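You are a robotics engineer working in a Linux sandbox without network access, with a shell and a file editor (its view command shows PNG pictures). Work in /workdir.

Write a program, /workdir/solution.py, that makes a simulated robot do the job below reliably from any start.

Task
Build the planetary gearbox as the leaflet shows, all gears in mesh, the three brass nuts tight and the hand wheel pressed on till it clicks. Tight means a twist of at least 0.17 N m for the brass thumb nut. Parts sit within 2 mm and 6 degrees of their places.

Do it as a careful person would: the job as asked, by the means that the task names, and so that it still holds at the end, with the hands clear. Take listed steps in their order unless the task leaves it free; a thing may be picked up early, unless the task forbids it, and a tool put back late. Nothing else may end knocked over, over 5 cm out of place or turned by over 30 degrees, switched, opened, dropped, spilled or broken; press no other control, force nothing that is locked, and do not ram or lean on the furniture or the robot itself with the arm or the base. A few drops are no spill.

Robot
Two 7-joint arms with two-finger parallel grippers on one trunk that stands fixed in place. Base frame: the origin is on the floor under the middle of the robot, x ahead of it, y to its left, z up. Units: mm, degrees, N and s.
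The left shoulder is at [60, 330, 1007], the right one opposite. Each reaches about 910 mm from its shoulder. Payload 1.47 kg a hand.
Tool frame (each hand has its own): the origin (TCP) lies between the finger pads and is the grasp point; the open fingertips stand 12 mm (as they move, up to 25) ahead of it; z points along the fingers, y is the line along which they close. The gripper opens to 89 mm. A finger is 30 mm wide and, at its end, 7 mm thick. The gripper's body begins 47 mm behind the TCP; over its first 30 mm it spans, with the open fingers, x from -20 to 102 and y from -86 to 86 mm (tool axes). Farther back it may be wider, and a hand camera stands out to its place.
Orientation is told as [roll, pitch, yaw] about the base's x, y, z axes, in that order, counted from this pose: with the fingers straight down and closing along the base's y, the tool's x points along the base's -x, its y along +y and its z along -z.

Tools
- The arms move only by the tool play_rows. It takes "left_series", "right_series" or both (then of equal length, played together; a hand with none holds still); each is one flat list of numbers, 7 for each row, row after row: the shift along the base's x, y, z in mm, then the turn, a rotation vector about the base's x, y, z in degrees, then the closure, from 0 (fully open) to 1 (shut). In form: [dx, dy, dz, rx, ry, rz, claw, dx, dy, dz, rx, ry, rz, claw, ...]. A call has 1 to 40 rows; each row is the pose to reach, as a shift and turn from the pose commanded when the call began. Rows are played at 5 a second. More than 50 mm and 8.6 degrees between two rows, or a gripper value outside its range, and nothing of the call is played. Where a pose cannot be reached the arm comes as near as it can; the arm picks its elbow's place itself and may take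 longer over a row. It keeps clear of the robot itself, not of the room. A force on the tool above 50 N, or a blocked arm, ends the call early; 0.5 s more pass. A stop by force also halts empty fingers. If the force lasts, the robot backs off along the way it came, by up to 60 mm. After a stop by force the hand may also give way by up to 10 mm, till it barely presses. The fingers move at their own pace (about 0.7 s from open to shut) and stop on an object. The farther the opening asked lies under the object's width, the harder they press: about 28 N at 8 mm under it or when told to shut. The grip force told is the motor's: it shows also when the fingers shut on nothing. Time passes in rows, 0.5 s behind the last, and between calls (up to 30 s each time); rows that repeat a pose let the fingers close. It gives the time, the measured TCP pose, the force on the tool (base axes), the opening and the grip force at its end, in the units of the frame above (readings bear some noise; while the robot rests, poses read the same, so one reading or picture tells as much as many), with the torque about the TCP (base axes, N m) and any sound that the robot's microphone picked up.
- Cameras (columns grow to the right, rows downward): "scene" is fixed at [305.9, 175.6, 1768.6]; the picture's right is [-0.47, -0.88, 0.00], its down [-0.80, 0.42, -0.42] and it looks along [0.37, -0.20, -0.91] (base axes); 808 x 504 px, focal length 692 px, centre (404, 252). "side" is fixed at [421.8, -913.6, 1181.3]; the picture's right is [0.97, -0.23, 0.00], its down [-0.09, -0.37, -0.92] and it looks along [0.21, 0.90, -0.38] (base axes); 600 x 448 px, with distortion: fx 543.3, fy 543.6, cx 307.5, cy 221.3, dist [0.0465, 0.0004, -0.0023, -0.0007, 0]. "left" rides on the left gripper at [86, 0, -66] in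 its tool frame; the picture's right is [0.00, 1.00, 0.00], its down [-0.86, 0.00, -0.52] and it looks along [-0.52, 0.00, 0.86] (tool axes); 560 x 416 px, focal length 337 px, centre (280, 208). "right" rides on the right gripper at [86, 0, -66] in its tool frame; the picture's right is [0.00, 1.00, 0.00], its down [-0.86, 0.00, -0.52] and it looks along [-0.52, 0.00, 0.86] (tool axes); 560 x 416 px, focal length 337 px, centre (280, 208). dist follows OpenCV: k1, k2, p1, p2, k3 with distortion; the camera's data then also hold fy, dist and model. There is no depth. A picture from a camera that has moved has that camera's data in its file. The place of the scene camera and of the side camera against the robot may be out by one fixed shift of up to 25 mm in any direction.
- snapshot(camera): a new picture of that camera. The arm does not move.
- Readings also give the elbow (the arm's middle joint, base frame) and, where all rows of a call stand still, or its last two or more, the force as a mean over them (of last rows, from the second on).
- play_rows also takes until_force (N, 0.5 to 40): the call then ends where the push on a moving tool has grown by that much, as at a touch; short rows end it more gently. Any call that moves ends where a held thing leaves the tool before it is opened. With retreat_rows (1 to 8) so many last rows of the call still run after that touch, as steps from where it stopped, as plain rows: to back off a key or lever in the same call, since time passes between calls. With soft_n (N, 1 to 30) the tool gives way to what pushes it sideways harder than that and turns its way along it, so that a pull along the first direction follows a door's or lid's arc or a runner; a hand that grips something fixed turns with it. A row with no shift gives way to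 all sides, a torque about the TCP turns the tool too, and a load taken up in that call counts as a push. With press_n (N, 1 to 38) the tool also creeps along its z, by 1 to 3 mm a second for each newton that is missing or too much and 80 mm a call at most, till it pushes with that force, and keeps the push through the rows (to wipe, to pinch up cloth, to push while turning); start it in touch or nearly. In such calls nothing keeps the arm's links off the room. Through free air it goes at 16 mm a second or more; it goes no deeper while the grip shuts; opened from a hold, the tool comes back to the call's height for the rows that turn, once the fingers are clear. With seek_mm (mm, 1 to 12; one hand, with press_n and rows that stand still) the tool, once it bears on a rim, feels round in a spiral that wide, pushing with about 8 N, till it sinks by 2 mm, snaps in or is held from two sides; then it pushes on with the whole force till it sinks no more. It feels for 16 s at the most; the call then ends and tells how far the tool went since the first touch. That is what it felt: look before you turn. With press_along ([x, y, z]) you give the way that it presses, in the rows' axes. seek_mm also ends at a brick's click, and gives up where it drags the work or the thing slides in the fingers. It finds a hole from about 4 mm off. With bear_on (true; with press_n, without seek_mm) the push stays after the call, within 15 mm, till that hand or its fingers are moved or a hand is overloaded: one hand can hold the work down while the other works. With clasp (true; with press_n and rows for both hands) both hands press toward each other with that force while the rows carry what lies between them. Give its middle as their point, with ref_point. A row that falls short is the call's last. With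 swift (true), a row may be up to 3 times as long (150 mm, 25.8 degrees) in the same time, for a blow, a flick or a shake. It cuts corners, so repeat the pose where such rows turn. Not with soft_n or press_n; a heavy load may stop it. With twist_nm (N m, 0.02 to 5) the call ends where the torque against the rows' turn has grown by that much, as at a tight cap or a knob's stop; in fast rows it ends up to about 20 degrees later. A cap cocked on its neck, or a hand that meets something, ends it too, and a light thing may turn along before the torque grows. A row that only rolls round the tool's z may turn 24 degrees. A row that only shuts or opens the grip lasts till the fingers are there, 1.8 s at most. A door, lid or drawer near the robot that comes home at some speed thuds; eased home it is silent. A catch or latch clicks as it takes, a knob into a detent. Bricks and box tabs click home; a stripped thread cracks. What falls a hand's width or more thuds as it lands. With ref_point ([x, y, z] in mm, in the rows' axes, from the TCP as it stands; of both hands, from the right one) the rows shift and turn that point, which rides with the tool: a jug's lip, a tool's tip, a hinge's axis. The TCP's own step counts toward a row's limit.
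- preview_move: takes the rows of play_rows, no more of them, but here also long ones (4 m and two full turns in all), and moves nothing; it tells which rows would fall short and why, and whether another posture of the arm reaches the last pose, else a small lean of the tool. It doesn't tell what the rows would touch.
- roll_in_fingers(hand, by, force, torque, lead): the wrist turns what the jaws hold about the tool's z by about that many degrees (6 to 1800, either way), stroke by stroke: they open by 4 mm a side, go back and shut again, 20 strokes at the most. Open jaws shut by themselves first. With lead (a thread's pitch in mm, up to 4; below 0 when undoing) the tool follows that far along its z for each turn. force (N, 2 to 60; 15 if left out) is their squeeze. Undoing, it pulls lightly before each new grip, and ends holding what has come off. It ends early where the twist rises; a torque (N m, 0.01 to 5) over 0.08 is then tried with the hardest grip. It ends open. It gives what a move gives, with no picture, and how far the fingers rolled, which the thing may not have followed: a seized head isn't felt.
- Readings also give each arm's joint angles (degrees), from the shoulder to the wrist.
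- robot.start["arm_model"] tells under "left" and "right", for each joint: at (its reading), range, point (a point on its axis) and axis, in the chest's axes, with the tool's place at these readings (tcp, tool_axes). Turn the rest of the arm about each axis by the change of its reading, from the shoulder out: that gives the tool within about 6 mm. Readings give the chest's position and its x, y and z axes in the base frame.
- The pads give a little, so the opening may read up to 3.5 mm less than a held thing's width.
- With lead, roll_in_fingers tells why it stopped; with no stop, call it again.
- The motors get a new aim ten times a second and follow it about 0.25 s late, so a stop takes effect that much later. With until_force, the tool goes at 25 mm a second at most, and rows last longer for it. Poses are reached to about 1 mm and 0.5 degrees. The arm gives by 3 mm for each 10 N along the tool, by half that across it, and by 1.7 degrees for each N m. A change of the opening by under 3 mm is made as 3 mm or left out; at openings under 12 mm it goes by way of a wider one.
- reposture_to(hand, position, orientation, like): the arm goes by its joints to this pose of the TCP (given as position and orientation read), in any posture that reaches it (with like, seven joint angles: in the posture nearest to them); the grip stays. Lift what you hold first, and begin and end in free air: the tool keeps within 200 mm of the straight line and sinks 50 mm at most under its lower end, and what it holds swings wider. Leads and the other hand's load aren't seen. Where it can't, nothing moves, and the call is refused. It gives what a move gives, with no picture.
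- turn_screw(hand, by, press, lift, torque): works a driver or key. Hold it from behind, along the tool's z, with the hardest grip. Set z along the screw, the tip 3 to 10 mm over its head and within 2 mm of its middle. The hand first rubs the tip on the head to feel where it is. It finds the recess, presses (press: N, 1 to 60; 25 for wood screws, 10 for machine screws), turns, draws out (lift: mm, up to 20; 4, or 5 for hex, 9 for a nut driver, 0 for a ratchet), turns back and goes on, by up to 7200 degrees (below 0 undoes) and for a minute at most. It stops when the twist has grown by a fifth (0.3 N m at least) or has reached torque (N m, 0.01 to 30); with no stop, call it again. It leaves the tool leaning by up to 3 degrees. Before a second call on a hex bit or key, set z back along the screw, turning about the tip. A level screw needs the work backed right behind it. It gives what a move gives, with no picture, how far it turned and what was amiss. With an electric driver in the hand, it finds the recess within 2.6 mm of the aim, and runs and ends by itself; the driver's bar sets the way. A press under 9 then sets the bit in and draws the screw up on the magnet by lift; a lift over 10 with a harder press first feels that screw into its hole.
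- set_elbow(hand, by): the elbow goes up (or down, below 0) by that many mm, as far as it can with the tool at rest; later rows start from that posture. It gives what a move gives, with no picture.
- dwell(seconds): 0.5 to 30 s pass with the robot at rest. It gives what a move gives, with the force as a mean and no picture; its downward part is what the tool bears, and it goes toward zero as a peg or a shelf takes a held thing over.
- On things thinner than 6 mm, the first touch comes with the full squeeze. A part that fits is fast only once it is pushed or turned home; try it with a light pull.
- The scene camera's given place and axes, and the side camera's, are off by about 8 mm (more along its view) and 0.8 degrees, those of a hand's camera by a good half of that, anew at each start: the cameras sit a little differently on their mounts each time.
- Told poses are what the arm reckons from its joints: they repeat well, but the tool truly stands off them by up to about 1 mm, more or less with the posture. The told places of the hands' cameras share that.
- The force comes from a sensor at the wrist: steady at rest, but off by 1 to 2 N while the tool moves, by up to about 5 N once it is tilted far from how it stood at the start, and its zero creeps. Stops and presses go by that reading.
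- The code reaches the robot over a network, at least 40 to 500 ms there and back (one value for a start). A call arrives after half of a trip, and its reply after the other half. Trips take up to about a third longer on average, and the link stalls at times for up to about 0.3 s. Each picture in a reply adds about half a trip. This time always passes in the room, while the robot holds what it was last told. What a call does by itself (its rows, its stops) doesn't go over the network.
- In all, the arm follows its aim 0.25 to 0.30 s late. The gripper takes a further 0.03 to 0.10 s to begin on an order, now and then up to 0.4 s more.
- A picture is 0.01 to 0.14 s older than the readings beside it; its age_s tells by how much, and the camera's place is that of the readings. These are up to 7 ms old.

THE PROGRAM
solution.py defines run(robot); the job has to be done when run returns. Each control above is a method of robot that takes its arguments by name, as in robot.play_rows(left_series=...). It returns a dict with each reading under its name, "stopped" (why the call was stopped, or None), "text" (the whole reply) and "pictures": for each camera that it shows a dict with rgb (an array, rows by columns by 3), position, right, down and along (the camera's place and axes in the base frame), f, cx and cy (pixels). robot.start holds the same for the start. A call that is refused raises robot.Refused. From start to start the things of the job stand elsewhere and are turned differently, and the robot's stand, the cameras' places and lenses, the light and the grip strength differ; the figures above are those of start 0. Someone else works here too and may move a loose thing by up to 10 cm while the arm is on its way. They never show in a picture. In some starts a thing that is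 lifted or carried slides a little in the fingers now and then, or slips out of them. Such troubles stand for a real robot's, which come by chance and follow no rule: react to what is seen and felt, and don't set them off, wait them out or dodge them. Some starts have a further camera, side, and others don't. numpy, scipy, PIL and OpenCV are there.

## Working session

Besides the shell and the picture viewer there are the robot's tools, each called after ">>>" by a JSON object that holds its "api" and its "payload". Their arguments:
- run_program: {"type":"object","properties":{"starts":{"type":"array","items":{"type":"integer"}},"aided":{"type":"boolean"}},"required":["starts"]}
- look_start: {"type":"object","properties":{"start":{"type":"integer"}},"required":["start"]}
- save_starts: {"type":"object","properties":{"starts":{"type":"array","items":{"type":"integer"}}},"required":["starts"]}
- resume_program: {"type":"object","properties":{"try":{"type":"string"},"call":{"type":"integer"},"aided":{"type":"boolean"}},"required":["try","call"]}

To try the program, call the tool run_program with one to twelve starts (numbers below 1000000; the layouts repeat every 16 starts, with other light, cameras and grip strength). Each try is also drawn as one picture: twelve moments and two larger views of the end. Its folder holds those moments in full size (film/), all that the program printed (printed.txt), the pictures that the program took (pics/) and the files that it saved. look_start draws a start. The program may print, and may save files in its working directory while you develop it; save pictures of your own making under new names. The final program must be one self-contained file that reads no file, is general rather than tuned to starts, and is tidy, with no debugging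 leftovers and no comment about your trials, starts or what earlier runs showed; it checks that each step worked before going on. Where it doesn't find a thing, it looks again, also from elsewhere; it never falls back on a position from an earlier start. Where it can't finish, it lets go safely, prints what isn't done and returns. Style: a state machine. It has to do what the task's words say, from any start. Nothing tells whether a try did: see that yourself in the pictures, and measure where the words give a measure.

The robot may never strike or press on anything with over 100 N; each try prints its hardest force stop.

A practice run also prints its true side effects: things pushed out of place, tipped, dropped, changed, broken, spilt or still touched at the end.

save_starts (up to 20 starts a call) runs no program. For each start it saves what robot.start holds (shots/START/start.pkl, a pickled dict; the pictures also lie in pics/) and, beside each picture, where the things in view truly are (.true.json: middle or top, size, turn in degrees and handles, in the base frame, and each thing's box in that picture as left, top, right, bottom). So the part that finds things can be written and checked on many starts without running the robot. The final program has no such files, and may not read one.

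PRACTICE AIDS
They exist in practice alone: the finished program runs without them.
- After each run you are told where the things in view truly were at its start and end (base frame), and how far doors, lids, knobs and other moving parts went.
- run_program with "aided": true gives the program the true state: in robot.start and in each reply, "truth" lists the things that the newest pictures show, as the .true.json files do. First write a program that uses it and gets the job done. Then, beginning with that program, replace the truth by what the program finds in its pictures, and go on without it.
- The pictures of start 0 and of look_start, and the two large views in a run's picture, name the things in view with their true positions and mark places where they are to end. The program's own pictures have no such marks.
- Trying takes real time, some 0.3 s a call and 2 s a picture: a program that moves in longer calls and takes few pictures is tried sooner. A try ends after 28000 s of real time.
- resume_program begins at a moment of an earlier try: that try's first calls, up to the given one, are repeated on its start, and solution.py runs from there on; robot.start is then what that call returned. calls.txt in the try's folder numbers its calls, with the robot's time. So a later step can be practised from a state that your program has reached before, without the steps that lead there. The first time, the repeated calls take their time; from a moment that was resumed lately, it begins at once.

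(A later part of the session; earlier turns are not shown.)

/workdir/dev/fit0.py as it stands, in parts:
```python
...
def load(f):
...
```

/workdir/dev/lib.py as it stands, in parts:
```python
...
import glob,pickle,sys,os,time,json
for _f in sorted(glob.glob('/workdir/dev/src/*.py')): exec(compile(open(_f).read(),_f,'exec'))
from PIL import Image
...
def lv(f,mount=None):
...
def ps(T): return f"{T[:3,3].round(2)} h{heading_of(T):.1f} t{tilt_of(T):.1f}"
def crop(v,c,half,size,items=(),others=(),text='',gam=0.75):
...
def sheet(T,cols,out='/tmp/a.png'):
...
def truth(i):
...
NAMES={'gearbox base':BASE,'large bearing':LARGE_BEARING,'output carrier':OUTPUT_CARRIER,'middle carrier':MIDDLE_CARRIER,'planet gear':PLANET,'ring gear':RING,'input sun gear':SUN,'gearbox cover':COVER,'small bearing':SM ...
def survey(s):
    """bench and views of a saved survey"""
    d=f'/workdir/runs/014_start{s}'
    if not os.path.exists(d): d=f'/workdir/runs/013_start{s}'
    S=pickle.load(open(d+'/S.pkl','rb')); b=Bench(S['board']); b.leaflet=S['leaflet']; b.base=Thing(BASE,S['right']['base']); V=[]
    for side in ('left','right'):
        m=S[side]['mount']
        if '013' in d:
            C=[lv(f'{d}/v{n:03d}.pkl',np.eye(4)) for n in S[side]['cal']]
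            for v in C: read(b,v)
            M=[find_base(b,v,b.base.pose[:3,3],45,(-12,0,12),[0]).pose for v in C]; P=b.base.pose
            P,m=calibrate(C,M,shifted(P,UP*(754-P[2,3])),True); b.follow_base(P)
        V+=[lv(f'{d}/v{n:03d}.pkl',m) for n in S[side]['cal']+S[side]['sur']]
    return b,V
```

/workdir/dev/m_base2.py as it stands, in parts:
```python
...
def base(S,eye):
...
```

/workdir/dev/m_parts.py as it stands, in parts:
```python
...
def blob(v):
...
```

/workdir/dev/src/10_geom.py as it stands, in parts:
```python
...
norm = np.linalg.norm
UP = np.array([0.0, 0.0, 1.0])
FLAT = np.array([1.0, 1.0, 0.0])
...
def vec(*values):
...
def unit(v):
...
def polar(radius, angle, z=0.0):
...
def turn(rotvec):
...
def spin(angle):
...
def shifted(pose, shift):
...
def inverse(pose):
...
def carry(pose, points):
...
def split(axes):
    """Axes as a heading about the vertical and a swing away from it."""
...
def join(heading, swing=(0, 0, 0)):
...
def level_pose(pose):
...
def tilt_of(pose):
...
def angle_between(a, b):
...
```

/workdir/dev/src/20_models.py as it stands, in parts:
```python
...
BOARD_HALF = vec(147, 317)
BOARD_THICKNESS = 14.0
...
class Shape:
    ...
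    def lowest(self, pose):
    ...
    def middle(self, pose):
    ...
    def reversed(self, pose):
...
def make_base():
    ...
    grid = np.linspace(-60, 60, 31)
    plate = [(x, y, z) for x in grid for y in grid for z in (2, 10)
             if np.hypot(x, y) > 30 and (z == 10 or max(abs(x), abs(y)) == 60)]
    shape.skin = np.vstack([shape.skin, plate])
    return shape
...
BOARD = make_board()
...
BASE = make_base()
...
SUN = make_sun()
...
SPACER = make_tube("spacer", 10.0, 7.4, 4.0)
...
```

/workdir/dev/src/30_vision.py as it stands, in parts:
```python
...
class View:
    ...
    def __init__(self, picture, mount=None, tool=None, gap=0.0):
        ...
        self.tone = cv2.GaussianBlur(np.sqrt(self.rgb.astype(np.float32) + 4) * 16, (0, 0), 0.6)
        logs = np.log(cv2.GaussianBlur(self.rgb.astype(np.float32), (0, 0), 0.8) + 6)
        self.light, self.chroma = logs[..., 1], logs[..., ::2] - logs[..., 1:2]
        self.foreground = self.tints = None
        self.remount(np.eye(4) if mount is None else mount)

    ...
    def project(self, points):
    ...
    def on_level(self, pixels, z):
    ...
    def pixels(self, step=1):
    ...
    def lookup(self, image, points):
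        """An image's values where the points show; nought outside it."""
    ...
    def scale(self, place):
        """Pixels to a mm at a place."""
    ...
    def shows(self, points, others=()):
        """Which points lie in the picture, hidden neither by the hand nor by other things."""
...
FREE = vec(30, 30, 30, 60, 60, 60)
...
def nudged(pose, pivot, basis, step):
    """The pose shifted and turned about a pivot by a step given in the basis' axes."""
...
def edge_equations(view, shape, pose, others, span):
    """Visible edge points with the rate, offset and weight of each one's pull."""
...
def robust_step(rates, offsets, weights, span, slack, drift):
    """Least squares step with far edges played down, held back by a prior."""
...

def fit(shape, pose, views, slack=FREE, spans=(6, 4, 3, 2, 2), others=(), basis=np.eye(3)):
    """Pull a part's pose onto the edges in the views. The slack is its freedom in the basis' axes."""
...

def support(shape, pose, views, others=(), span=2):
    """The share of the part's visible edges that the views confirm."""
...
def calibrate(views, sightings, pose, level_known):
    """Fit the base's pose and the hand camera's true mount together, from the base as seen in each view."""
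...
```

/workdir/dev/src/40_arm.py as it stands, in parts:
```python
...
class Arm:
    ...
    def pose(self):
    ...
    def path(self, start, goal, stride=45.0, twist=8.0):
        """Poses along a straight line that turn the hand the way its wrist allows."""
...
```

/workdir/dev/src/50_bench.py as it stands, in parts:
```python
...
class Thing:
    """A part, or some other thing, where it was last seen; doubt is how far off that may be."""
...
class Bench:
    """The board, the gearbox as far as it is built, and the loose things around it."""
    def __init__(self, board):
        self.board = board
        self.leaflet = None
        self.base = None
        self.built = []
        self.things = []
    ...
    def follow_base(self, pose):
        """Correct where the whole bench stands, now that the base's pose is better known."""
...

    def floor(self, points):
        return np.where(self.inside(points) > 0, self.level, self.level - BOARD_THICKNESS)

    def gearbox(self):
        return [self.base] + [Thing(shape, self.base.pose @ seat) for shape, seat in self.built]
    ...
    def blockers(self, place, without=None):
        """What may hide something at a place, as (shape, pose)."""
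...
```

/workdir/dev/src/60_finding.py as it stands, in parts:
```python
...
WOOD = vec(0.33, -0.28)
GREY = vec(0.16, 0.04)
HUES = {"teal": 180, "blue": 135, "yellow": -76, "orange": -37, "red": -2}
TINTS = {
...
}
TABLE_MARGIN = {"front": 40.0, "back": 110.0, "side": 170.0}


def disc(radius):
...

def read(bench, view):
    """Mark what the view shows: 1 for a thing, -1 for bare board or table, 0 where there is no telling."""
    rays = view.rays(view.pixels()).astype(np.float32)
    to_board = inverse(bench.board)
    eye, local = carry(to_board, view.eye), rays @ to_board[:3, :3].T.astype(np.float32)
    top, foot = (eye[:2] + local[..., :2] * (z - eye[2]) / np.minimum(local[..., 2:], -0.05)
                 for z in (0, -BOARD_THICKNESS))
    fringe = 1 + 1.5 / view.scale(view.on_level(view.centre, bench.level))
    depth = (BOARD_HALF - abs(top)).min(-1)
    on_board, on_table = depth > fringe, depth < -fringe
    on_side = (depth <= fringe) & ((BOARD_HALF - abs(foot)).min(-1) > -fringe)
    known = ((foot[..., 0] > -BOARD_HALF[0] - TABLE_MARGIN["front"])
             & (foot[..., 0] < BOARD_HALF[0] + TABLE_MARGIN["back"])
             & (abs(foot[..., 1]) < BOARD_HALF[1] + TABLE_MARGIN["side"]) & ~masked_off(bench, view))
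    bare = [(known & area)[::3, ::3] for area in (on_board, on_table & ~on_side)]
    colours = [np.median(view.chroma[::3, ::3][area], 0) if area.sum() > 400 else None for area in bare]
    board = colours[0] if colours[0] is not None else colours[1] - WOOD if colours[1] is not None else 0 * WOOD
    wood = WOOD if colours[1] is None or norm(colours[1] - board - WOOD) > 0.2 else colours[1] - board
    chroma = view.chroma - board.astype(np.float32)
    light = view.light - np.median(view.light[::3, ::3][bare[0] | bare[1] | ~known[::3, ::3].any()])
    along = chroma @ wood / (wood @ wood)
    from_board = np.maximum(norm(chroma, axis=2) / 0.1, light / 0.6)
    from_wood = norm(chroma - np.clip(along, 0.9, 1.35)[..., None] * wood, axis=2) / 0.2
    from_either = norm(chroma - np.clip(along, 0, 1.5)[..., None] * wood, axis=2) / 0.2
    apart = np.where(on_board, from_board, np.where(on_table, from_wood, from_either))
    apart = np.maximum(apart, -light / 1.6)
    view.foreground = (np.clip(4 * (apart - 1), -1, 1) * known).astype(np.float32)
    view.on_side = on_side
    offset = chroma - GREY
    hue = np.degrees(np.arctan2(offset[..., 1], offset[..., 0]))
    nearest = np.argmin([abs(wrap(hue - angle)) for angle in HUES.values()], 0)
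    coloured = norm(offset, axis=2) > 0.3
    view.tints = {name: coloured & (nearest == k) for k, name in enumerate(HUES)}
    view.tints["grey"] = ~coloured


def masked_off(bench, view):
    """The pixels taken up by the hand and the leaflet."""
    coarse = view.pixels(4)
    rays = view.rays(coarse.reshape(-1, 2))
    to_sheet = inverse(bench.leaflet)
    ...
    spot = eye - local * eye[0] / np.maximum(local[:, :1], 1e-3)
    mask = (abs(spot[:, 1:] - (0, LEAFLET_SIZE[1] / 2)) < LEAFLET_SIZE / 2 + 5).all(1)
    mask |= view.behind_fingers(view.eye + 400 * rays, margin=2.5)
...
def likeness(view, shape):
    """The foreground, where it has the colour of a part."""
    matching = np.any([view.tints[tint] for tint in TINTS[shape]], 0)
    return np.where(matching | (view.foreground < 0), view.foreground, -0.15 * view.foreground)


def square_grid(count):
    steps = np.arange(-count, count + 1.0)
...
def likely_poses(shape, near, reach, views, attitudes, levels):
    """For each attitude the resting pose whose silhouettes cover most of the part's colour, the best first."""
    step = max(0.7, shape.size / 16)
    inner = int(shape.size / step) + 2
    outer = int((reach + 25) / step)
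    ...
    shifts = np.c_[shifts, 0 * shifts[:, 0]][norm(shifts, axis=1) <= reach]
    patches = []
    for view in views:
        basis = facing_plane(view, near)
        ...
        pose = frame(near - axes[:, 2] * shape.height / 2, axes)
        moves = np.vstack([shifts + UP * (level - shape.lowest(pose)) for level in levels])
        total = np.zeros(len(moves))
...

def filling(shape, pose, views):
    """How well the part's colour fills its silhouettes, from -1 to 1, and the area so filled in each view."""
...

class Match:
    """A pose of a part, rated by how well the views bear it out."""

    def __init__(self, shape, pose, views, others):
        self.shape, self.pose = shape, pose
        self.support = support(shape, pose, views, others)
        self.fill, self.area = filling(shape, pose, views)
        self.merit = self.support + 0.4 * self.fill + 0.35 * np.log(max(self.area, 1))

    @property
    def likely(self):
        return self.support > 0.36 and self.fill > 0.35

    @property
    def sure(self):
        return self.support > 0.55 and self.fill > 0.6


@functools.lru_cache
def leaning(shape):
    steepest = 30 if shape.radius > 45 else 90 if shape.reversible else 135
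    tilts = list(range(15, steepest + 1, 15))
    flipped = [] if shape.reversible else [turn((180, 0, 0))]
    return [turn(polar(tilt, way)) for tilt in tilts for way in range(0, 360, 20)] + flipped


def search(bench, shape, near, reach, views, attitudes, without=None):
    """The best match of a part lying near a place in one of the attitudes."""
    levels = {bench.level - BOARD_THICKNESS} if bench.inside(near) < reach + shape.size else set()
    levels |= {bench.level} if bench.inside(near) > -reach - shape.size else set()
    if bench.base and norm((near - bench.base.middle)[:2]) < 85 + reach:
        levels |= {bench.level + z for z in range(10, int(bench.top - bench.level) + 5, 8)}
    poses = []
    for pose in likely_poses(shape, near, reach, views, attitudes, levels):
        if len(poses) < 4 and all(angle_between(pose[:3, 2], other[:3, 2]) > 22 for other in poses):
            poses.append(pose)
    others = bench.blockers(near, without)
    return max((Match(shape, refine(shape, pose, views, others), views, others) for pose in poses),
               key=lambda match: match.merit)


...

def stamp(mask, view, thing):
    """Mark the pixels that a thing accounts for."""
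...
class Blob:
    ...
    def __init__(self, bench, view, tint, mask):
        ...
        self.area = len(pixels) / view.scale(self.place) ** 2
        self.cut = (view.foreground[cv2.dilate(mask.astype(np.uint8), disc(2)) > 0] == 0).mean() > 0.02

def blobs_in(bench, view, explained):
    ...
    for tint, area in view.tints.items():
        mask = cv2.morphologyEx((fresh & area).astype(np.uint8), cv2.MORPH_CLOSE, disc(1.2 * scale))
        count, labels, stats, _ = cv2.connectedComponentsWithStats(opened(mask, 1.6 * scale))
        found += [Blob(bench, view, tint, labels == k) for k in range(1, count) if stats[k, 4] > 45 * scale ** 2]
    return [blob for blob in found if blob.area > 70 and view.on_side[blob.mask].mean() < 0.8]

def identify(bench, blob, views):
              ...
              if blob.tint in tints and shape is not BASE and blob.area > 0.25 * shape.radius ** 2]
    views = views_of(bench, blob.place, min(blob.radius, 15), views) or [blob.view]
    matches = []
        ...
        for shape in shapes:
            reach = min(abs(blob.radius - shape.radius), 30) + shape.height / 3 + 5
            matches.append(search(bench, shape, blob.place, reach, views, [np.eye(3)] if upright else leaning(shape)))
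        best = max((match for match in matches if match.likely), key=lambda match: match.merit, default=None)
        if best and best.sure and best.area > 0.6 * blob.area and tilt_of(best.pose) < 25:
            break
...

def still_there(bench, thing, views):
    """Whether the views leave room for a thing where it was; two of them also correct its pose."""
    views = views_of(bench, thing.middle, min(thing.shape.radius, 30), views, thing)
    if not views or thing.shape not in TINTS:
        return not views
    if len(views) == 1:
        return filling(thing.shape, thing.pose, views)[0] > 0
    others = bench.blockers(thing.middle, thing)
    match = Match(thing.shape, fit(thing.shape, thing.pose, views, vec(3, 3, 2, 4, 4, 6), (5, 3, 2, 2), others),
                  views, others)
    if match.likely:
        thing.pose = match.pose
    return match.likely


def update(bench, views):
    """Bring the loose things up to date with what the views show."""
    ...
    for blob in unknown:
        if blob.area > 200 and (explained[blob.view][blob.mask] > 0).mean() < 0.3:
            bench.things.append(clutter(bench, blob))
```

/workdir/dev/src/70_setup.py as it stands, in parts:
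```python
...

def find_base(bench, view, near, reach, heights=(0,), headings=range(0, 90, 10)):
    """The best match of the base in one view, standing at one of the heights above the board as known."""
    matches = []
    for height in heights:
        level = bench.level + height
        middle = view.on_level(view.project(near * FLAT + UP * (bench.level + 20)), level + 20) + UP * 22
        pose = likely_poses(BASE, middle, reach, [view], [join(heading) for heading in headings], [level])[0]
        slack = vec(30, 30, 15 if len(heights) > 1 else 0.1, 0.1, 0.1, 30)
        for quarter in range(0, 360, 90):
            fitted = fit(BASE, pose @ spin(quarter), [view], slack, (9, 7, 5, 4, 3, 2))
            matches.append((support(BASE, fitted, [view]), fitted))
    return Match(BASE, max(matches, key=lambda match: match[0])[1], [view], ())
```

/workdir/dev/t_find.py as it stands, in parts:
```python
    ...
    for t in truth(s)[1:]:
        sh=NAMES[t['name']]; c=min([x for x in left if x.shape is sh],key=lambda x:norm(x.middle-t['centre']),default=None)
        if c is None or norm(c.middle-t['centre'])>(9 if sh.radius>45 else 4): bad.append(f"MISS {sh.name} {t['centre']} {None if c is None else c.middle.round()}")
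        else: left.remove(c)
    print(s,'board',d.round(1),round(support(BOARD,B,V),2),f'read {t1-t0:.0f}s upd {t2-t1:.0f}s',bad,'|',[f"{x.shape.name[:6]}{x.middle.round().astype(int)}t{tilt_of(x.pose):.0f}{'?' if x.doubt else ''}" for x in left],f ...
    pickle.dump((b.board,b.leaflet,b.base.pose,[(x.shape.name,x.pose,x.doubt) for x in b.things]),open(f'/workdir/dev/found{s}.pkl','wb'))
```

```bash
cd /workdir/dev; sed -i 's/for y in grid for z in (2, 10)/for y in grid for z in (0, 5, 10)/' src/20_models.py
python3 - <<'E'
p='/workdir/dev/lib.py'; s=open(p).read()
a=s.index('def survey(s)')
s=s[:a]+'''def survey(s):
    """bench and views of a saved survey"""
    d=f'/workdir/runs/014_start{s}'
    if not os.path.exists(d): d=f'/workdir/runs/013_start{s}'
    S=pickle.load(open(d+'/S.pkl','rb')); b=Bench(S['board']); b.leaflet=S['leaflet']; b.base=Thing(BASE,S['right']['base']); V=[]
    b.board[2,3]=b.base.pose[2,3]; b.leaflet[2,3]=b.board[2,3]-14
    if not os.path.exists(d+'/S2.pkl'):
        for side in ('left','right'):
            C=[lv(f'{d}/v{n:03d}.pkl',np.eye(4)) for n in S[side]['cal']]
            for v in C: read(b,v)
            M=[find_base(b,v,b.base.pose[:3,3],45,(-12,0,12),[0]).pose for v in C]; P=b.base.pose
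            P,S[side]['mount']=calibrate(C,M,shifted(P,UP*((754 if '013' in d else S[side]['base'][2,3]+2)-P[2,3])),True); b.follow_base(P)
        V=[lv(f'{d}/v{n:03d}.pkl',S[side]['mount']) for side in ('left','right') for n in S[side]['cal']+S[side]['sur']]
        B=fit(BOARD,b.board,V,vec(10,10,.01,.01,.01,2),(10,7,5,3,2))
        pickle.dump((S,B,B@inverse(b.board)@b.leaflet,b.base.pose),open(d+'/S2.pkl','wb'))
    S,b.board,b.leaflet,b.base.pose=pickle.load(open(d+'/S2.pkl','rb'))
    V=[lv(f'{d}/v{n:03d}.pkl',S[side]['mount']) for side in ('left','right') for n in S[side]['cal']+S[side]['sur']]
    for v in V: read(b,v)
    return b,V
'''
open(p,'w').write(s)
E
cat > /tmp/v5.py <<'E'
import sys; sys.path.insert(0,'/workdir/dev')
from lib import *
T=[]
for s in (8,9,11):
  b,V=survey(s)
  for t in truth(s):
    sh=NAMES[t['name']]
    if sh in (SUN,SPACER):
        c=vec(*t['centre']); W=views_of(b,c,10,V); m=search(b,sh,c,15,W,[np.eye(3)]); print(s,sh.name,c,ps(m.pose),round(m.support,2),round(m.fill,2),round(m.area))
        for v in W[:2]:
            T.append(crop(v,c,38*v.scale(c),220,[(sh,m.pose)])); r=v.rgb; v.rgb=np.repeat((likeness(v,sh)*127+128).astype(np.uint8)[...,None],3,2); T.append(crop(v,c,38*v.scale(c),220,gam=1)); v.rgb=r
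sheet(T,8)
E
python3 /tmp/v5.py
```

```text
8 input sun [ 619. -105.  778.] [ 619.24 -106.01  753.92] h15.1 t0.3 0.66 -0.22 -50
8 spacer [588. 135. 759.] [587.19 134.81 753.51] h0.0 t1.0 0.68 -0.2 -30
9 input sun [ 717. -188.  778.] [ 717.13 -185.32  754.44] h-3.1 t1.5 0.48 -0.05 -17
9 spacer [802.  41. 759.] [801.24  39.83 752.93] h0.7 t1.3 0.61 0.01 1
11 input sun [ 614. -412.  764.] [ 614.   -411.54  739.82] h33.2 t1.3 0.55 -0.08 -22
11 spacer [522. 169. 745.] [507.84 171.78 735.97] h1.1 t3.6 0.22 -0.57 -45
```

View /tmp/a.png

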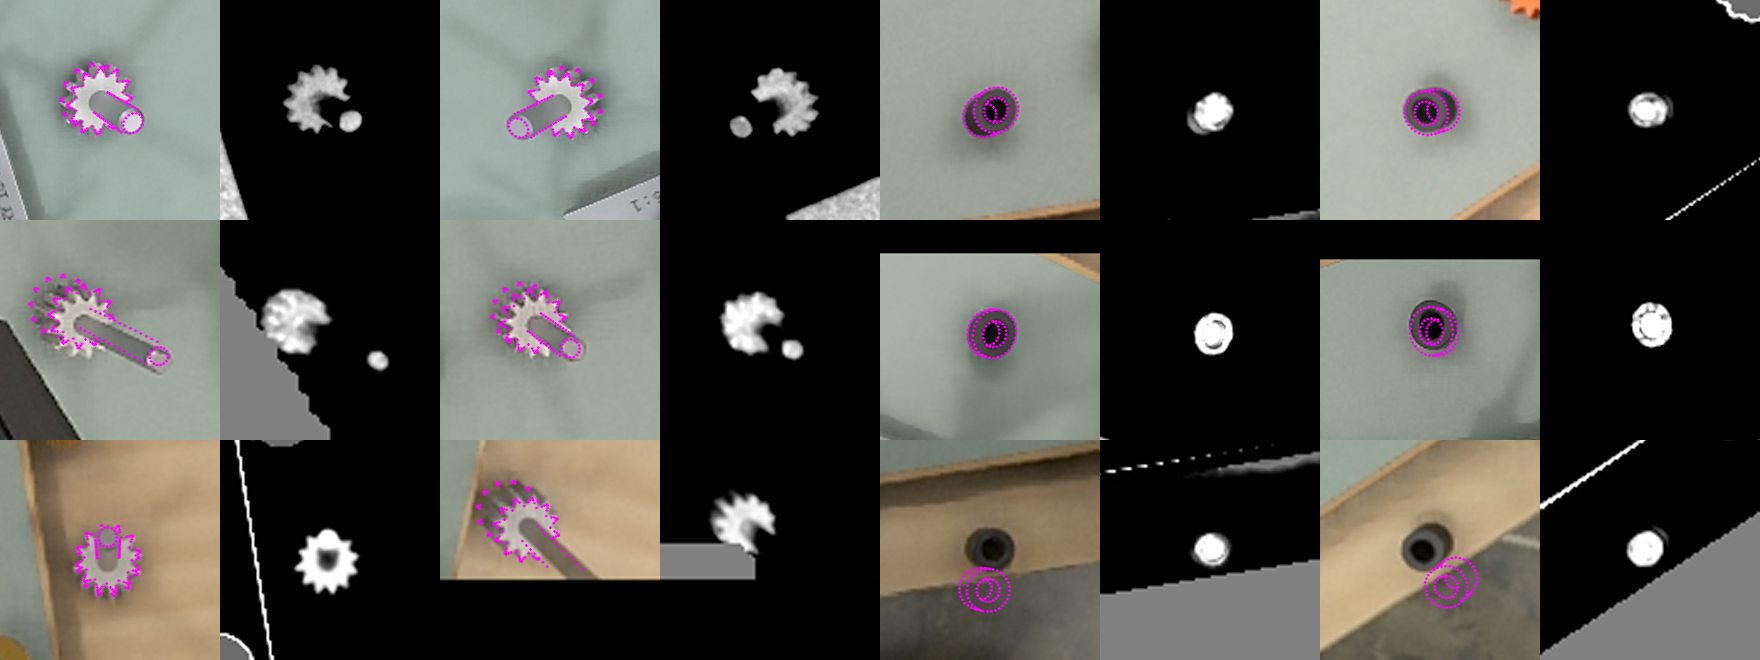

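```bash
cd /workdir/dev; python3 - <<'E'
p='/workdir/dev/src/20_models.py'; s=open(p).read()
s=s.replace("if np.hypot(x, y) > 30 and (z == 10 or max(abs(x), abs(y)) == 60)]","if z == 10 or max(abs(x), abs(y)) == 60]")
open(p,'w').write(s)
p='/workdir/dev/src/30_vision.py'; s=open(p).read()
s=s.replace('''        logs = np.log(cv2.GaussianBlur(self.rgb.astype(np.float32), (0, 0), 0.8) + 6)
''','''        logs = cv2.GaussianBlur(np.log(self.rgb.astype(np.float32) + 6), (0, 0), 0.8)
''').replace("        self.foreground = self.tints = None\n","        self.known = self.wooden = self.on_side = self.foreground = self.tints = self.likeness = None\n")
open(p,'w').write(s)
p='/workdir/dev/src/50_bench.py'; s=open(p).read()
s=s.replace('''        self.leaflet = None
''','''        self.leaflet = None
        self.table = np.array([-BOARD_HALF - 10, BOARD_HALF + (110, 10)])
''')
s=s.replace('''    def floor(self''','''    def on_table(self, points):
        """How far points lie inside the part of the table that is looked over."""
        local = carry(inverse(self.board), points)[..., :2]
        return np.minimum(local - self.table[0], self.table[1] - local).min(-1)

    def floor(self''')
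open(p,'w').write(s)
p='/workdir/dev/src/60_finding.py'; s=open(p).read()
a=s.index('def read('); b=s.index('def masked_off')
s=s[:a]+'''def read(bench, view):
    """Mark what the view shows: 1 for a thing, -1 for bare board or table, 0 where there is no telling."""
    to_board = inverse(bench.board)
    eye = carry(to_board, view.eye).astype(np.float32)
    rays = (view.rays(view.pixels()) @ to_board[:3, :3].T).astype(np.float32)
    top, foot = (eye[:2] + rays[..., :2] * (z - eye[2]) / np.minimum(rays[..., 2:], -0.05)
                 for z in (0, -BOARD_THICKNESS))
    fringe = 1.5 + 1.5 / view.scale(view.on_level(view.centre, bench.level))
    depth, foot_depth = (np.minimum(*np.moveaxis(BOARD_HALF - abs(spots), -1, 0)) for spots in (top, foot))
    on_board, on_table = depth > fringe, depth < -fringe
    view.on_side = ~on_board & (foot_depth > -fringe)
    clear = ~masked_off(bench, view)
    view.known = clear & (on_board | cv2.inRange(foot, *map(tuple, bench.table)).astype(bool))
    chroma, light, wood = against_background(view, view.known & on_board, view.known & on_table & ~view.on_side)
    along = chroma @ wood / (wood @ wood)
    from_board = np.maximum(length(chroma) / 0.09, light / 0.6)
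    from_wood = length(chroma - np.clip(along, 0.9, 1.35)[..., None] * wood) / 0.19
    from_either = length(chroma - np.clip(along, 0, 1.5)[..., None] * wood) / 0.2
    apart = np.where(on_board, from_board, np.where(on_table, from_wood, from_either))
    usual = cv2.medianBlur(cv2.resize(light, None, fx=1 / 12, fy=1 / 12, interpolation=cv2.INTER_AREA), 5)
    dimness = cv2.resize(np.clip(usual, -0.6, 0.3), light.shape[::-1]) - light
    apart = np.maximum(apart, dimness / np.where(view.on_side, 1.8, 1.05))
    view.foreground = np.clip(4 * (apart - 1), np.clip(4 * dimness - 1.5, -1, -0.1), 1).astype(np.float32) * view.known
    view.wooden = np.where(clear, np.where((from_wood < 1) & (light > -1), 1, -1), 0).astype(np.float32)
    offset = chroma - GREY.astype(np.float32)
    nearest = np.argmax([offset @ polar(1, angle)[:2].astype(np.float32) for angle in HUES.values()], 0)
    coloured = length(offset) > 0.3
    view.tints = {name: coloured & (nearest == k) for k, name in enumerate(HUES)}
    view.tints["grey"] = ~coloured
    view.likeness = {}


def length(image):
    return np.hypot(image[..., 0], image[..., 1])


def against_background(view, on_board, on_table):
    """The view's colours and brightness counted from the bare board's, and the colour of the wood."""
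    areas = [area[::3, ::3] for area in (on_board, on_table)]
    board, wood = (np.median(view.chroma[::3, ::3][area], 0) if area.sum() > 400 else None for area in areas)
    if board is None:
        board = 0 * WOOD if wood is None else wood - WOOD
    if wood is None or norm(wood - board - WOOD) > 0.2:
        wood = board + WOOD
    lights = view.light[::3, ::3][areas[0] | areas[1]]
    brightness = np.percentile(lights, 60) if len(lights) else np.median(view.light)
    return view.chroma - np.float32(board), view.light - np.float32(brightness), np.float32(wood - board)


def table_around(bench, views):
    """How far the table's top goes on before and beside the board, as far as that matters."""
    table = bench.table.copy()
    for end, axis in ((0, 0), (0, 1), (1, 1)):
        away = np.arange(8, 170.0)
        local = np.full((len(away), 60, 3), -BOARD_THICKNESS)
        local[..., axis] = (2 * end - 1) * (BOARD_HALF[axis] + away[:, None])
        local[..., 1 - axis] = np.linspace(-1, 1, 60) * BOARD_HALF[1 - axis]
        votes = sum(view.lookup(view.wooden, carry(bench.board, local)).sum(1) for view in views)
        table[end, axis] = local[max(np.cumsum(votes).argmax() - 2, 0), 0, axis]
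    return table


'''+s[b:]
s=s.replace('''    matching = np.any([view.tints[tint] for tint in TINTS[shape]], 0)
    return np.where(matching | (view.foreground < 0), view.foreground, -0.15 * view.foreground)
''','''    tints = TINTS[shape]
    if tints not in view.likeness:
        matching = np.any([view.tints[tint] for tint in tints], 0)
        view.likeness[tints] = np.where(matching | (view.foreground < 0), view.foreground, -0.15 * view.foreground)
    return view.likeness[tints]
''')
s=s.replace('TABLE_MARGIN = {"front": 40.0, "back": 110.0, "side": 170.0}\n','')
s=s.replace("self.cut = (view.foreground[cv2.dilate(mask.astype(np.uint8), disc(2)) > 0] == 0).mean() > 0.02","self.cut = view.known[cv2.dilate(mask.astype(np.uint8), disc(2)) > 0].mean() < 0.98 or (\n            (pixels.min(0) < 2) | (pixels.max(0) > view.size - 3)).any()")
s=s.replace("if blob.area > 70 and","if blob.area > 55 and")
open(p,'w').write(s)
p='/workdir/dev/lib.py'; s=open(p).read()
s=s.replace("    for v in V: read(b,v)\n    return b,V","    U=[v for k,v in enumerate(V) if k%9>4]\n    for v in U: read(b,v)\n    b.table=table_around(b,U)\n    for v in V: read(b,v)\n    return b,V")
open(p,'w').write(s)
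p='/workdir/dev/t_find.py'; s=open(p).read()
a=s.index('    B=fit(BOARD'); b=s.index('    t1=time')
s=s[:a]+s[b:]
s=s.replace("'board',d.round(1),round(support(BOARD,B,V),2),f'read {t1-t0:.0f}s upd","'table',b.table.ravel()[[0,1,3]]+b.board[[0,1,1],3].round(),f'upd").replace("for x in left]","for x in left][:12]")
open(p,'w').write(s)
E
python3 /tmp/v5.py; cat > par.sh <<'E'
#!/bin/bash
# par.sh script args... : split args over 2 procs
export OMP_NUM_THREADS=1 OPENBLAS_NUM_THREADS=1; s=$1; shift; a=(); b=(); i=0; for x in "$@"; do if ((i++%2)); then b+=($x); else a+=($x); fi; done
cd /workdir/dev; python3 $s ${a[@]} > /tmp/p1.txt 2>&1 & python3 $s ${b[@]} > /tmp/p2.txt 2>&1; wait; cat /tmp/p1.txt /tmp/p2.txt
E
chmod +x par.sh; ./par.sh t_find.py 8 9 10 11
```

```text
8 input sun [ 619. -105.  778.] [ 619.24 -106.01  753.92] h15.1 t0.3 0.66 0.44 117
8 spacer [588. 135. 759.] [587.18 134.81 753.51] h0.0 t1.0 0.68 0.75 106
9 input sun [ 717. -188.  778.] [ 715.4  -188.05  754.31] h11.3 t1.9 0.53 0.52 174
9 spacer [802.  41. 759.] [801.26  39.84 752.93] h0.0 t1.3 0.61 0.75 107
11 input sun [ 614. -412.  764.] [ 614.   -411.54  739.82] h33.2 t1.3 0.55 0.29 66
11 spacer [522. 169. 745.] [522.3  168.89 739.28] h-1.0 t5.4 0.68 0.29 36
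8 table [ 509. -553.  415.] upd 26s ['MISS large bearing [527.0, 157.0, 744.0] None'] | ['hand w[ 643 -404  752]t9', 'nut[ 561 -246  761]t1?', 'nut[ 593 -329  762]t1', 'nut[ 831 -271  761]t1', 'nut[534 155 746]t20', 'stand[ 787 -206  763]t1', 'clutte[547  94 762]t0?', 'clutte[ 931 -301  762]t0?']
10 table [ 511. -455.  513.] upd 23s ['MISS small bearing [539.0, -21.0, 743.0] [540. -22. 748.]'] | ['hand w[ 595 -107  765]t1', 'nut[ 768 -319  749]t4', 'nut[ 577 -262  762]t2', 'nut[ 633 -325  747]t8', 'small [540 -22 748]t34', 'stand[ 789 -107  763]t1']
9 table [ 510. -438.  530.] upd 39s ['MISS small bearing [530.0, -37.0, 751.0] None'] | ['hand w[672 -69 764]t1', 'nut[618 -54 762]t2', 'nut[ 647 -330  747]t1', 'nut[ 537 -138  762]t2', 'clutte[ 677 -135  775]t0?', 'clutte[ 674 -126  775]t0?', 'clutte[ 679 -146  769]t0?', 'clutte[914 245 763]t0?']
11 table [ 509. -555.  413.] upd 30s ['MISS large bearing [552.0, 109.0, 758.0] None', 'MISS ring [783.0, 67.0, 763.0] [774.  68. 762.]', 'MISS input sun [614.0, -412.0, 764.0] None'] | ['ring[774  68 762]t0', 'hand w[ 537 -243  753]t21', 'nut[ 685 -158  762]t1?', 'nut[ 667 -403  748]t3', 'nut[ 581 -367  762]t3', 'stand[ 788 -205  765]t1', 'nut[551 109 759]t14', 'small [ 614 -411  747]t24', 'clutte[ 932 -253  761]t0?', 'clutte[933 147 757]t0?']
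```

```bash
cd /workdir/dev; python3 - <<'E'
p='/workdir/dev/t_find.py'; s=open(p).read()
s=s.replace("sh=NAMES[t['name']]; c=min","sh=NAMES[t['name']]; t['centre']=vec(*t['centre'])-(polar(6.5,t['yaw']+90) if sh.radius>45 else 0); c=min").replace("(9 if sh.radius>45 else 4)","(5 if sh.radius>45 else 4)").replace("{t['centre']}","{t['centre'].round()}")
open(p,'w').write(s)
E
cat > t_one.py <<'E'
from lib import *
# t_one.py start:name[:x,y,z] ...
T=[]; last=None
for arg in sys.argv[1:]:
    s,n,*r=arg.split(':'); s=int(s)
    if s!=last: b,V=survey(s); last=s
    sh=globals()[n]; c=vec(*map(float,r[0].split(','))) if r else vec(*[t for t in truth(s) if NAMES[t['name']] is sh][0]['centre'])
    W=views_of(b,c,10,V)
    for att in ([np.eye(3)],leaning(sh)):
        m=search(b,sh,c,12,W,att); print(s,sh.name,c,'mid',sh.middle(m.pose).round(1),'t',round(tilt_of(m.pose)),round(m.support,2),round(m.fill,2),round(m.area),round(m.merit,2))
    for v in (W*3)[:3]: T.append(crop(v,c,max(30,sh.size*1.3)*v.scale(c),200,[(sh,m.pose)]))
    v=W[0]; r=v.rgb; v.rgb=np.repeat((likeness(v,sh)*127+128).astype(np.uint8)[...,None],3,2); T.append(crop(v,c,max(30,sh.size*1.3)*v.scale(c),200,gam=1)); v.rgb=r
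sheet(T,8)
E
python3 t_one.py 8:LARGE_BEARING 9:SMALL_BEARING 9:STAND:680,-135,770 10:SMALL_BEARING 11:LARGE_BEARING 11:SUN 11:RING:776,67,763
```

```text
8 large bearing [527. 157. 744.] mid [526.9 157.3 743.3] t 2 0.71 0.56 288 2.92
8 large bearing [527. 157. 744.] mid [526.7 157.2 743.7] t 4 0.7 0.56 289 2.9
9 small bearing [530. -37. 751.] mid [529.2 -32.7 754.8] t 20 0.31 -0.42 -115 0.14
9 small bearing [530. -37. 751.] mid [528.2 -28.3 763.6] t 91 0.57 0.06 7 1.3
9 stand [ 680. -135.  770.] mid [ 668.  -133.9  765.2] t 8 0.07 -0.92 -529 -0.3
9 stand [ 680. -135.  770.] mid [ 667.2 -135.6  773.8] t 41 0.09 -0.88 -387 -0.26
10 small bearing [539. -21. 743.] mid [539.5 -21.9 743.2] t 7 0.62 0.46 147 2.54
10 small bearing [539. -21. 743.] mid [540.1 -22.4 748.6] t 38 0.45 0.74 191 2.59
11 large bearing [552. 109. 758.] mid [552.4 108.5 756.3] t 2 0.59 0.42 216 2.64
11 large bearing [552. 109. 758.] mid [552.5 108.6 760.7] t 14 0.51 0.42 215 2.56
11 input sun [ 614. -412.  764.] mid [ 613.6 -411.1  764.3] t 1 0.55 0.29 66 2.14
11 input sun [ 614. -412.  764.] mid [ 610.7 -408.5  765.5] t 14 0.47 0.3 66 2.06
11 ring [776.  67. 763.] mid [776.9  66.8 760.8] t 4 0.36 0.81 2691 3.44
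11 ring [776.  67. 763.] mid [772.8  61.3 770.3] t 16 0.19 0.61 1912 3.08
```

View /tmp/a.png

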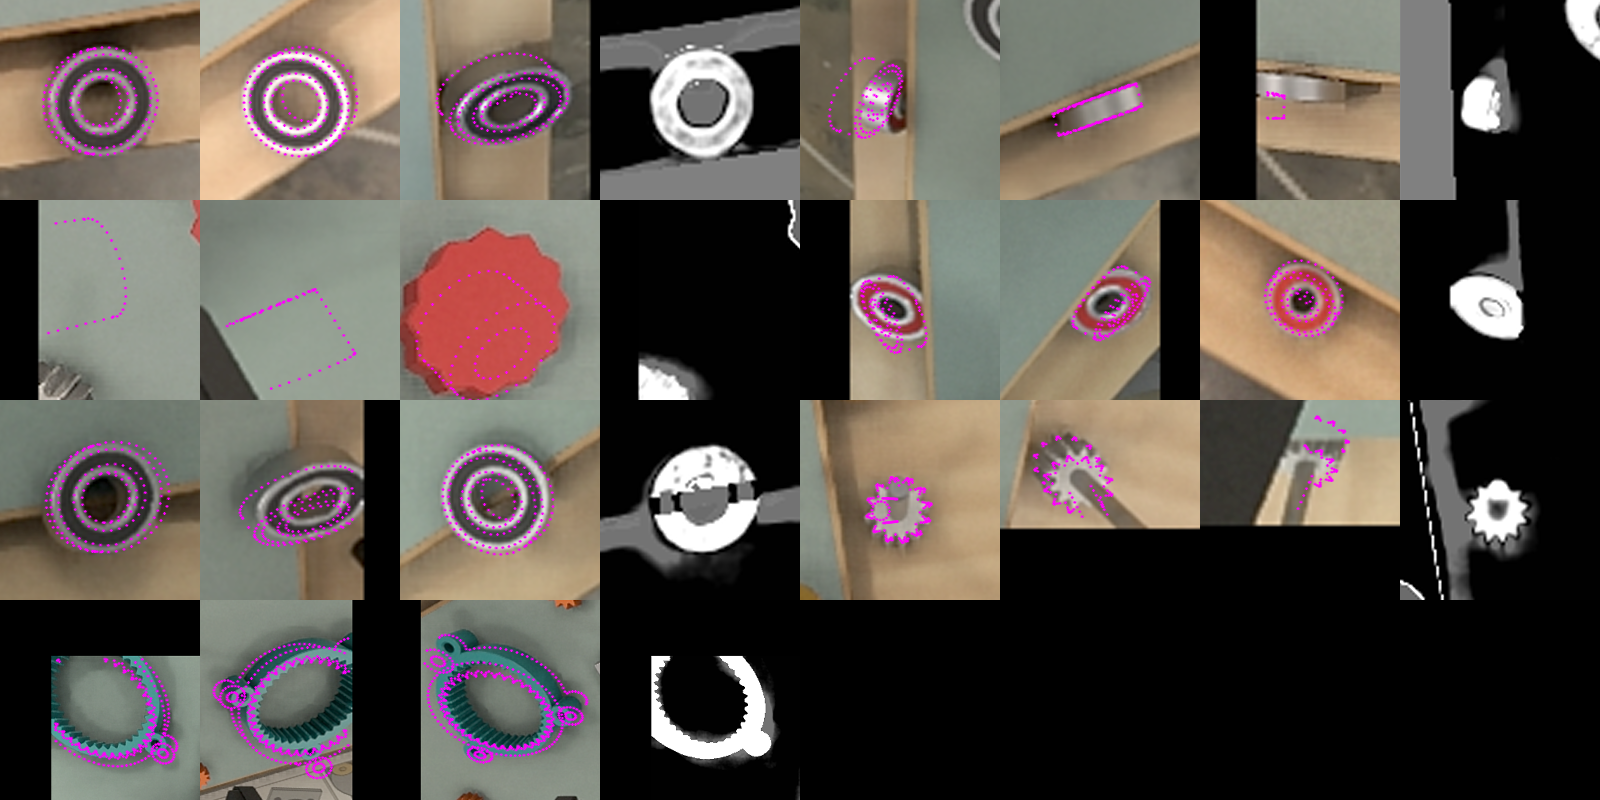

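```bash
cd /workdir/dev; python3 - <<'E'
p='/workdir/dev/src/30_vision.py'; s=open(p).read()
a=s.index('def fit('); b=s.index('def support(')
s=s[:a]+'''def fit_with_play(shape, pose, views, slack=FREE, spans=(6, 4, 3, 2, 2), others=(), basis=np.eye(3), play=0.6):
    """Pull a part's pose onto the edges in the views. The slack is its freedom in the basis' axes.

    Each view may be out by some play; the part as each one sees it is returned too.
    """
    count = len(views)
    slack = np.r_[slack, np.full(2 * count, play if count > 1 else 1e-3)]
    drift = np.zeros(len(slack))
    for span in spans:
        pivot, found = shape.middle(pose), []
        for k, view in enumerate(views):
            shift = view.axes[:, :2] @ drift[6 + 2 * k:8 + 2 * k]
            points, rates, offsets, weights = edge_equations(view, shape, shifted(pose, shift), others, span)
            own = np.kron(np.eye(count)[k], rates @ view.axes[:, :2])
            rates = np.c_[rates @ basis, np.radians(np.cross(points - pivot - shift, rates) @ basis), own]
            found.append((rates, offsets, weights))
        step = robust_step(*(np.concatenate(column) for column in zip(*found)), span, slack, drift)
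        pose, drift = nudged(pose, pivot, basis, step[:6]), drift + step
    return pose, [shifted(pose, view.axes[:, :2] @ shift) for view, shift in zip(views, drift[6:].reshape(-1, 2))]


def fit(*args, **options):
    return fit_with_play(*args, **options)[0]


'''+s[b:]
open(p,'w').write(s)

p='/workdir/dev/src/50_bench.py'; s=open(p).read()
s=s.replace('''    def gearbox(self''','''    def levels(self, middles, radius):
        """The heights on which a part's lowest point may rest, each with the middles for which it can."""
        inside = self.inside(middles)
        levels = [(self.level, inside > -3), (self.level - BOARD_THICKNESS, inside < 0.6 * radius)]
        if self.base:
            over = abs(carry(inverse(self.base.pose), middles)[:, :2]).max(1) < 65
            levels += [(z, over) for z in np.arange(self.level + 10, self.top + 5, 6.5)]
        return [(level, where) for level, where in levels if where.any()]

    def gearbox(self''')
open(p,'w').write(s)

p='/workdir/dev/src/60_finding.py'; s=open(p).read()
s=s.replace("LEAFLET_SIZE / 2 + 5","LEAFLET_SIZE / 2 + 9")
s=s.replace('''    patches = []
''','''    levels, patches = levels(near + shifts, shape.radius), []
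''').replace("moves = np.vstack([shifts + UP * (level - shape.lowest(pose)) for level in levels])","lowest = shape.lowest(pose)\n        moves = np.vstack([shifts[where] + UP * (level - lowest) for level, where in levels])")
a=s.index('def filling('); b=s.index('def stamp(')
s=s[:a]+'''class Match:
    """A part fitted to the views from a rough pose, and rated by how well they bear it out."""

    def __init__(self, shape, pose, views, others, slack, spans):
        self.shape = shape
        self.pose, seen = fit_with_play(shape, pose, views, slack, spans, others)
        self.support = np.mean([support(shape, pose, [view], others) for pose, view in zip(seen, views)])
        self.discord = max(norm((pose - self.pose)[:3, 3]) for pose in seen)
        values, tinted = np.concatenate([coverage(shape, pose, view) for pose, view in zip(seen, views)], 1)
        self.fill = values.sum() / max(np.maximum(abs(values), 0.2).sum(), 1)
        self.area = np.maximum(values, 0).sum() * cell_of(shape) ** 2 / len(views)
        self.coloured = tinted.sum() > 0.06 * (values > 0).sum()
        self.merit = (self.support + 0.3 * self.fill + 0.3 * np.log(max(self.area, 1))
                      - 0.05 * max(self.discord - 1, 0) + 0.06 * (tilt_of(self.pose) < 1))

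    @property
    def likely(self):
        return self.support > 0.4 and self.fill > 0.15 and self.coloured and self.discord < 5

    @property
    def sure(self):
        return self.likely and self.support > 0.56 and self.fill > 0.3


def coverage(shape, pose, view):
    """The likeness within a part's silhouette, and where that shows the part's main tint."""
    step, middle = cell_of(shape), shape.middle(pose)
    plane = middle + square_grid(int(shape.size / step) + 2) @ facing_plane(view, middle) * step
    values, tinted = (view.lookup(image, plane) for image in (likeness(view, shape), view.tints[TINTS[shape][0]]))
    return np.array([values, tinted * (values > 0)])[:, silhouette(view, shape, pose, plane)]


def settled(bench, shape, pose, views, others):
    """The match for a pose that is nearly right; a part that stands on the board or the table stands level."""
    slack = vec(6, 6, 4 if len(views) > 1 else 0.2, 6, 6, 20)
    match = Match(shape, pose, views, others, slack, (4, 3, 2, 2))
    if shape.reversible and tilt_of(match.pose) > 90:
        match.pose = shape.reversed(match.pose)
    middle = shape.middle(match.pose)
    floor = float(bench.floor(middle))
    if tilt_of(match.pose) < 12 and abs(middle[2] - shape.height / 2 - floor) < 4.5:
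        upright = level_pose(shifted(match.pose, middle - match.pose[:3, 3]))
        upright[2, 3] = floor
        standing = Match(shape, upright, views, others, vec(6, 6, 0.001, 0.001, 0.001, 20), (4, 3, 2, 2))
        feet = carry(standing.pose, shape.skin[shape.skin[:, 2] < BOARD_THICKNESS - 1])
        if standing.support > match.support - 0.06 and bench.floor(feet + (middle - feet) * 0.1).max() <= floor:
            return standing
    return match


def refine(bench, shape, pose, views, others):
    """The match for a rough pose. One view alone cannot tell a part's height."""
    slack = vec(6, 6, 4 if len(views) > 1 else 0.2, 6, 6, 20)
    wide = int(np.clip(3 * views[0].scale(pose[:3, 3]), 3, 8))
    pose = best_heading(shape, pose, views, others, wide)
    pose, seen = fit_with_play(shape, pose, views, slack, (wide, wide, 4, 3), others)
    return settled(bench, shape, pose @ inverse(seen[0]) @ best_heading(shape, seen[0], views[:1], others), views, others)


@functools.lru_cache
def leaning(shape):
    steepest = 30 if shape.radius > 45 else 90 if shape.reversible else 135
    flipped = [] if shape.reversible else [turn((180, 0, 0))]
    return [turn(polar(tilt, way)) for tilt in range(15, steepest + 1, 15) for way in range(0, 360, 20)] + flipped


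def search(bench, shape, near, reach, views, attitudes, without=None):
    """The best match of a part lying near a place in one of the attitudes."""
    poses = []
    for pose in likely_poses(shape, near, reach, views, attitudes, bench.levels):
        if len(poses) < 4 and all(angle_between(pose[:3, 2], other[:3, 2]) > 22 for other in poses):
            poses.append(pose)
    others = bench.blockers(near, without)
    return max((refine(bench, shape, pose, views, others) for pose in poses), key=lambda match: match.merit)


def views_of(bench, place, radius, views, without=None):
    """Up to three views that show a place well, from sides that differ."""
    points = place + np.array([polar(radius, angle, z) for angle in range(0, 360, 45) for z in (-6, 10)])
    others = [item for item in bench.blockers(place, without) if norm((item[1][:3, 3] - place)[:2]) > radius + 10]
    rated = [(view.shows(points, others).mean(), view) for view in views]
    rated = [(share ** 4 * unit(view.eye - place)[2] / norm(view.eye - place), view)
             for share, view in rated if share > 0.6]
    chosen = []
    for _, view in sorted(rated, key=lambda item: -item[0]):
        if len(chosen) < 3 and all(angle_between(view.eye - place, other.eye - place) > 12 for other in chosen):
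            chosen.append(view)
    return chosen


'''+s[b:]
s=s.replace("    step = max(0.7, shape.size / 16)\n","    step = cell_of(shape)\n").replace("def square_grid","def cell_of(shape):\n    return max(0.7, shape.size / 16)\n\n\ndef square_grid")
s=s.replace("view.tints = {name: coloured & (nearest == k) for k, name in enumerate(HUES)}","view.tints = {name: np.uint8(coloured & (nearest == k)) for k, name in enumerate(HUES)}").replace('view.tints["grey"] = ~coloured','view.tints["grey"] = np.uint8(~coloured)')
s=s.replace("(fresh & area).astype(np.uint8)","area * fresh")
s=s.replace("views_of(bench, blob.place, min(blob.radius, 15), views)","views_of(bench, blob.place, min(blob.radius, 45), views)").replace("+ shape.height / 3 + 5","+ shape.height / 3 + 9")
s=s.replace("best.area > 0.6 * blob.area and tilt_of(best.pose) < 25","best.area > 0.7 * blob.area and tilt_of(best.pose) < 25")
a=s.index('def still_there'); b=s.index('def update(')
s=s[:a]+'''def still_there(bench, thing, views):
    """Whether the views leave room for a thing where it was; two of them also correct its pose."""
    views = views_of(bench, thing.middle, min(thing.shape.radius, 45), views, thing)
    if not views or thing.shape not in TINTS:
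        return not views
    if len(views) == 1:
        return coverage(thing.shape, thing.pose, views[0])[0].sum() >= 0
    match = settled(bench, thing.shape, thing.pose, views, bench.blockers(thing.middle, thing))
    if match.sure:
        thing.pose, thing.doubt = match.pose, 0.0
    return match.sure


'''+s[b:]
s=s.replace('''        if blob.area > 200 and (explained[blob.view][blob.mask] > 0).mean() < 0.3:
            bench.things.append(clutter(bench, blob))
''','''        votes = [view.lookup(view.foreground * (1 - explained[view]), blob.spots[None, ::3]).mean() for view in views]
        if blob.area > 120 and sum(vote > 0.3 for vote in votes) > 1 and sum(votes) > 0:
            bench.things.append(clutter(bench, blob))
            for view in views:
                stamp(explained[view], view, bench.things[-1])
''')
open(p,'w').write(s)

p='/workdir/dev/src/70_setup.py'; s=open(p).read()
a=s.index('def find_base')
s=s[:a]+'''def find_base(bench, view, near, reach, heights=(0,), headings=range(0, 90, 10)):
    """The best match of the base in one view, standing at one of the heights above the board as known."""
    matches = []
    for level in bench.level + np.array(heights):
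        middle = view.on_level(view.project(near * FLAT + UP * (bench.level + 20)), level + 20) + UP * 22
        pose = likely_poses(BASE, middle, reach, [view], [join(heading) for heading in headings],
                            lambda middles, _: [(level, slice(None))])[0]
        slack = vec(30, 30, 15 if len(heights) > 1 else 0.1, 0.1, 0.1, 30)
        matches += [Match(BASE, pose @ spin(quarter), [view], (), slack, (9, 7, 5, 4, 3, 2))
                    for quarter in range(0, 360, 90)]
    return max(matches, key=lambda match: match.support)
'''
open(p,'w').write(s)
E
./par.sh t_find.py 8 9 10 11 12 13
```

```text
8 table [ 509. -553.  415.] upd 25s [] | ['hand w[ 643 -404  752]t9', 'nut[ 561 -246  761]t0', 'nut[ 593 -329  761]t0', 'nut[ 832 -271  761]t0', 'stand[ 788 -206  764]t0']
10 table [ 511. -455.  513.] upd 17s [] | ['hand w[ 595 -107  763]t0', 'nut[ 768 -319  747]t0', 'nut[ 577 -262  761]t0', 'nut[ 633 -324  747]t0', 'stand[ 789 -106  764]t0']
12 table [ 511. -556.  412.] upd 25s [] | ['hand w[ 687 -312  764]t0', 'nut[ 553 -367  761]t0', 'nut[529 -80 747]t0', 'nut[ 636 -416  747]t0']
9 table [ 510. -438.  530.] upd 20s ['MISS small bearing [530. -37. 751.] None'] | ['hand w[ 674 -131  764]t0?', 'hand w[673 -69 764]t0', 'nut[618 -54 762]t0', 'nut[ 649 -331  748]t0', 'nut[ 536 -138  763]t2', 'spacer[529 -38 752]t87']
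11 table [ 509. -555.  413.] upd 26s [] | ['hand w[ 537 -243  751]t21', 'nut[ 685 -158  760]t0', 'nut[ 667 -404  746]t0', 'nut[ 581 -368  760]t0', 'stand[ 788 -205  763]t0']
13 table [ 510. -453.  515.] upd 19s [] | ['hand w[ 647 -203  764]t0', 'nut[624 -71 761]t0', 'nut[571 -44 761]t0', 'nut[ 628 -303  747]t0']
```

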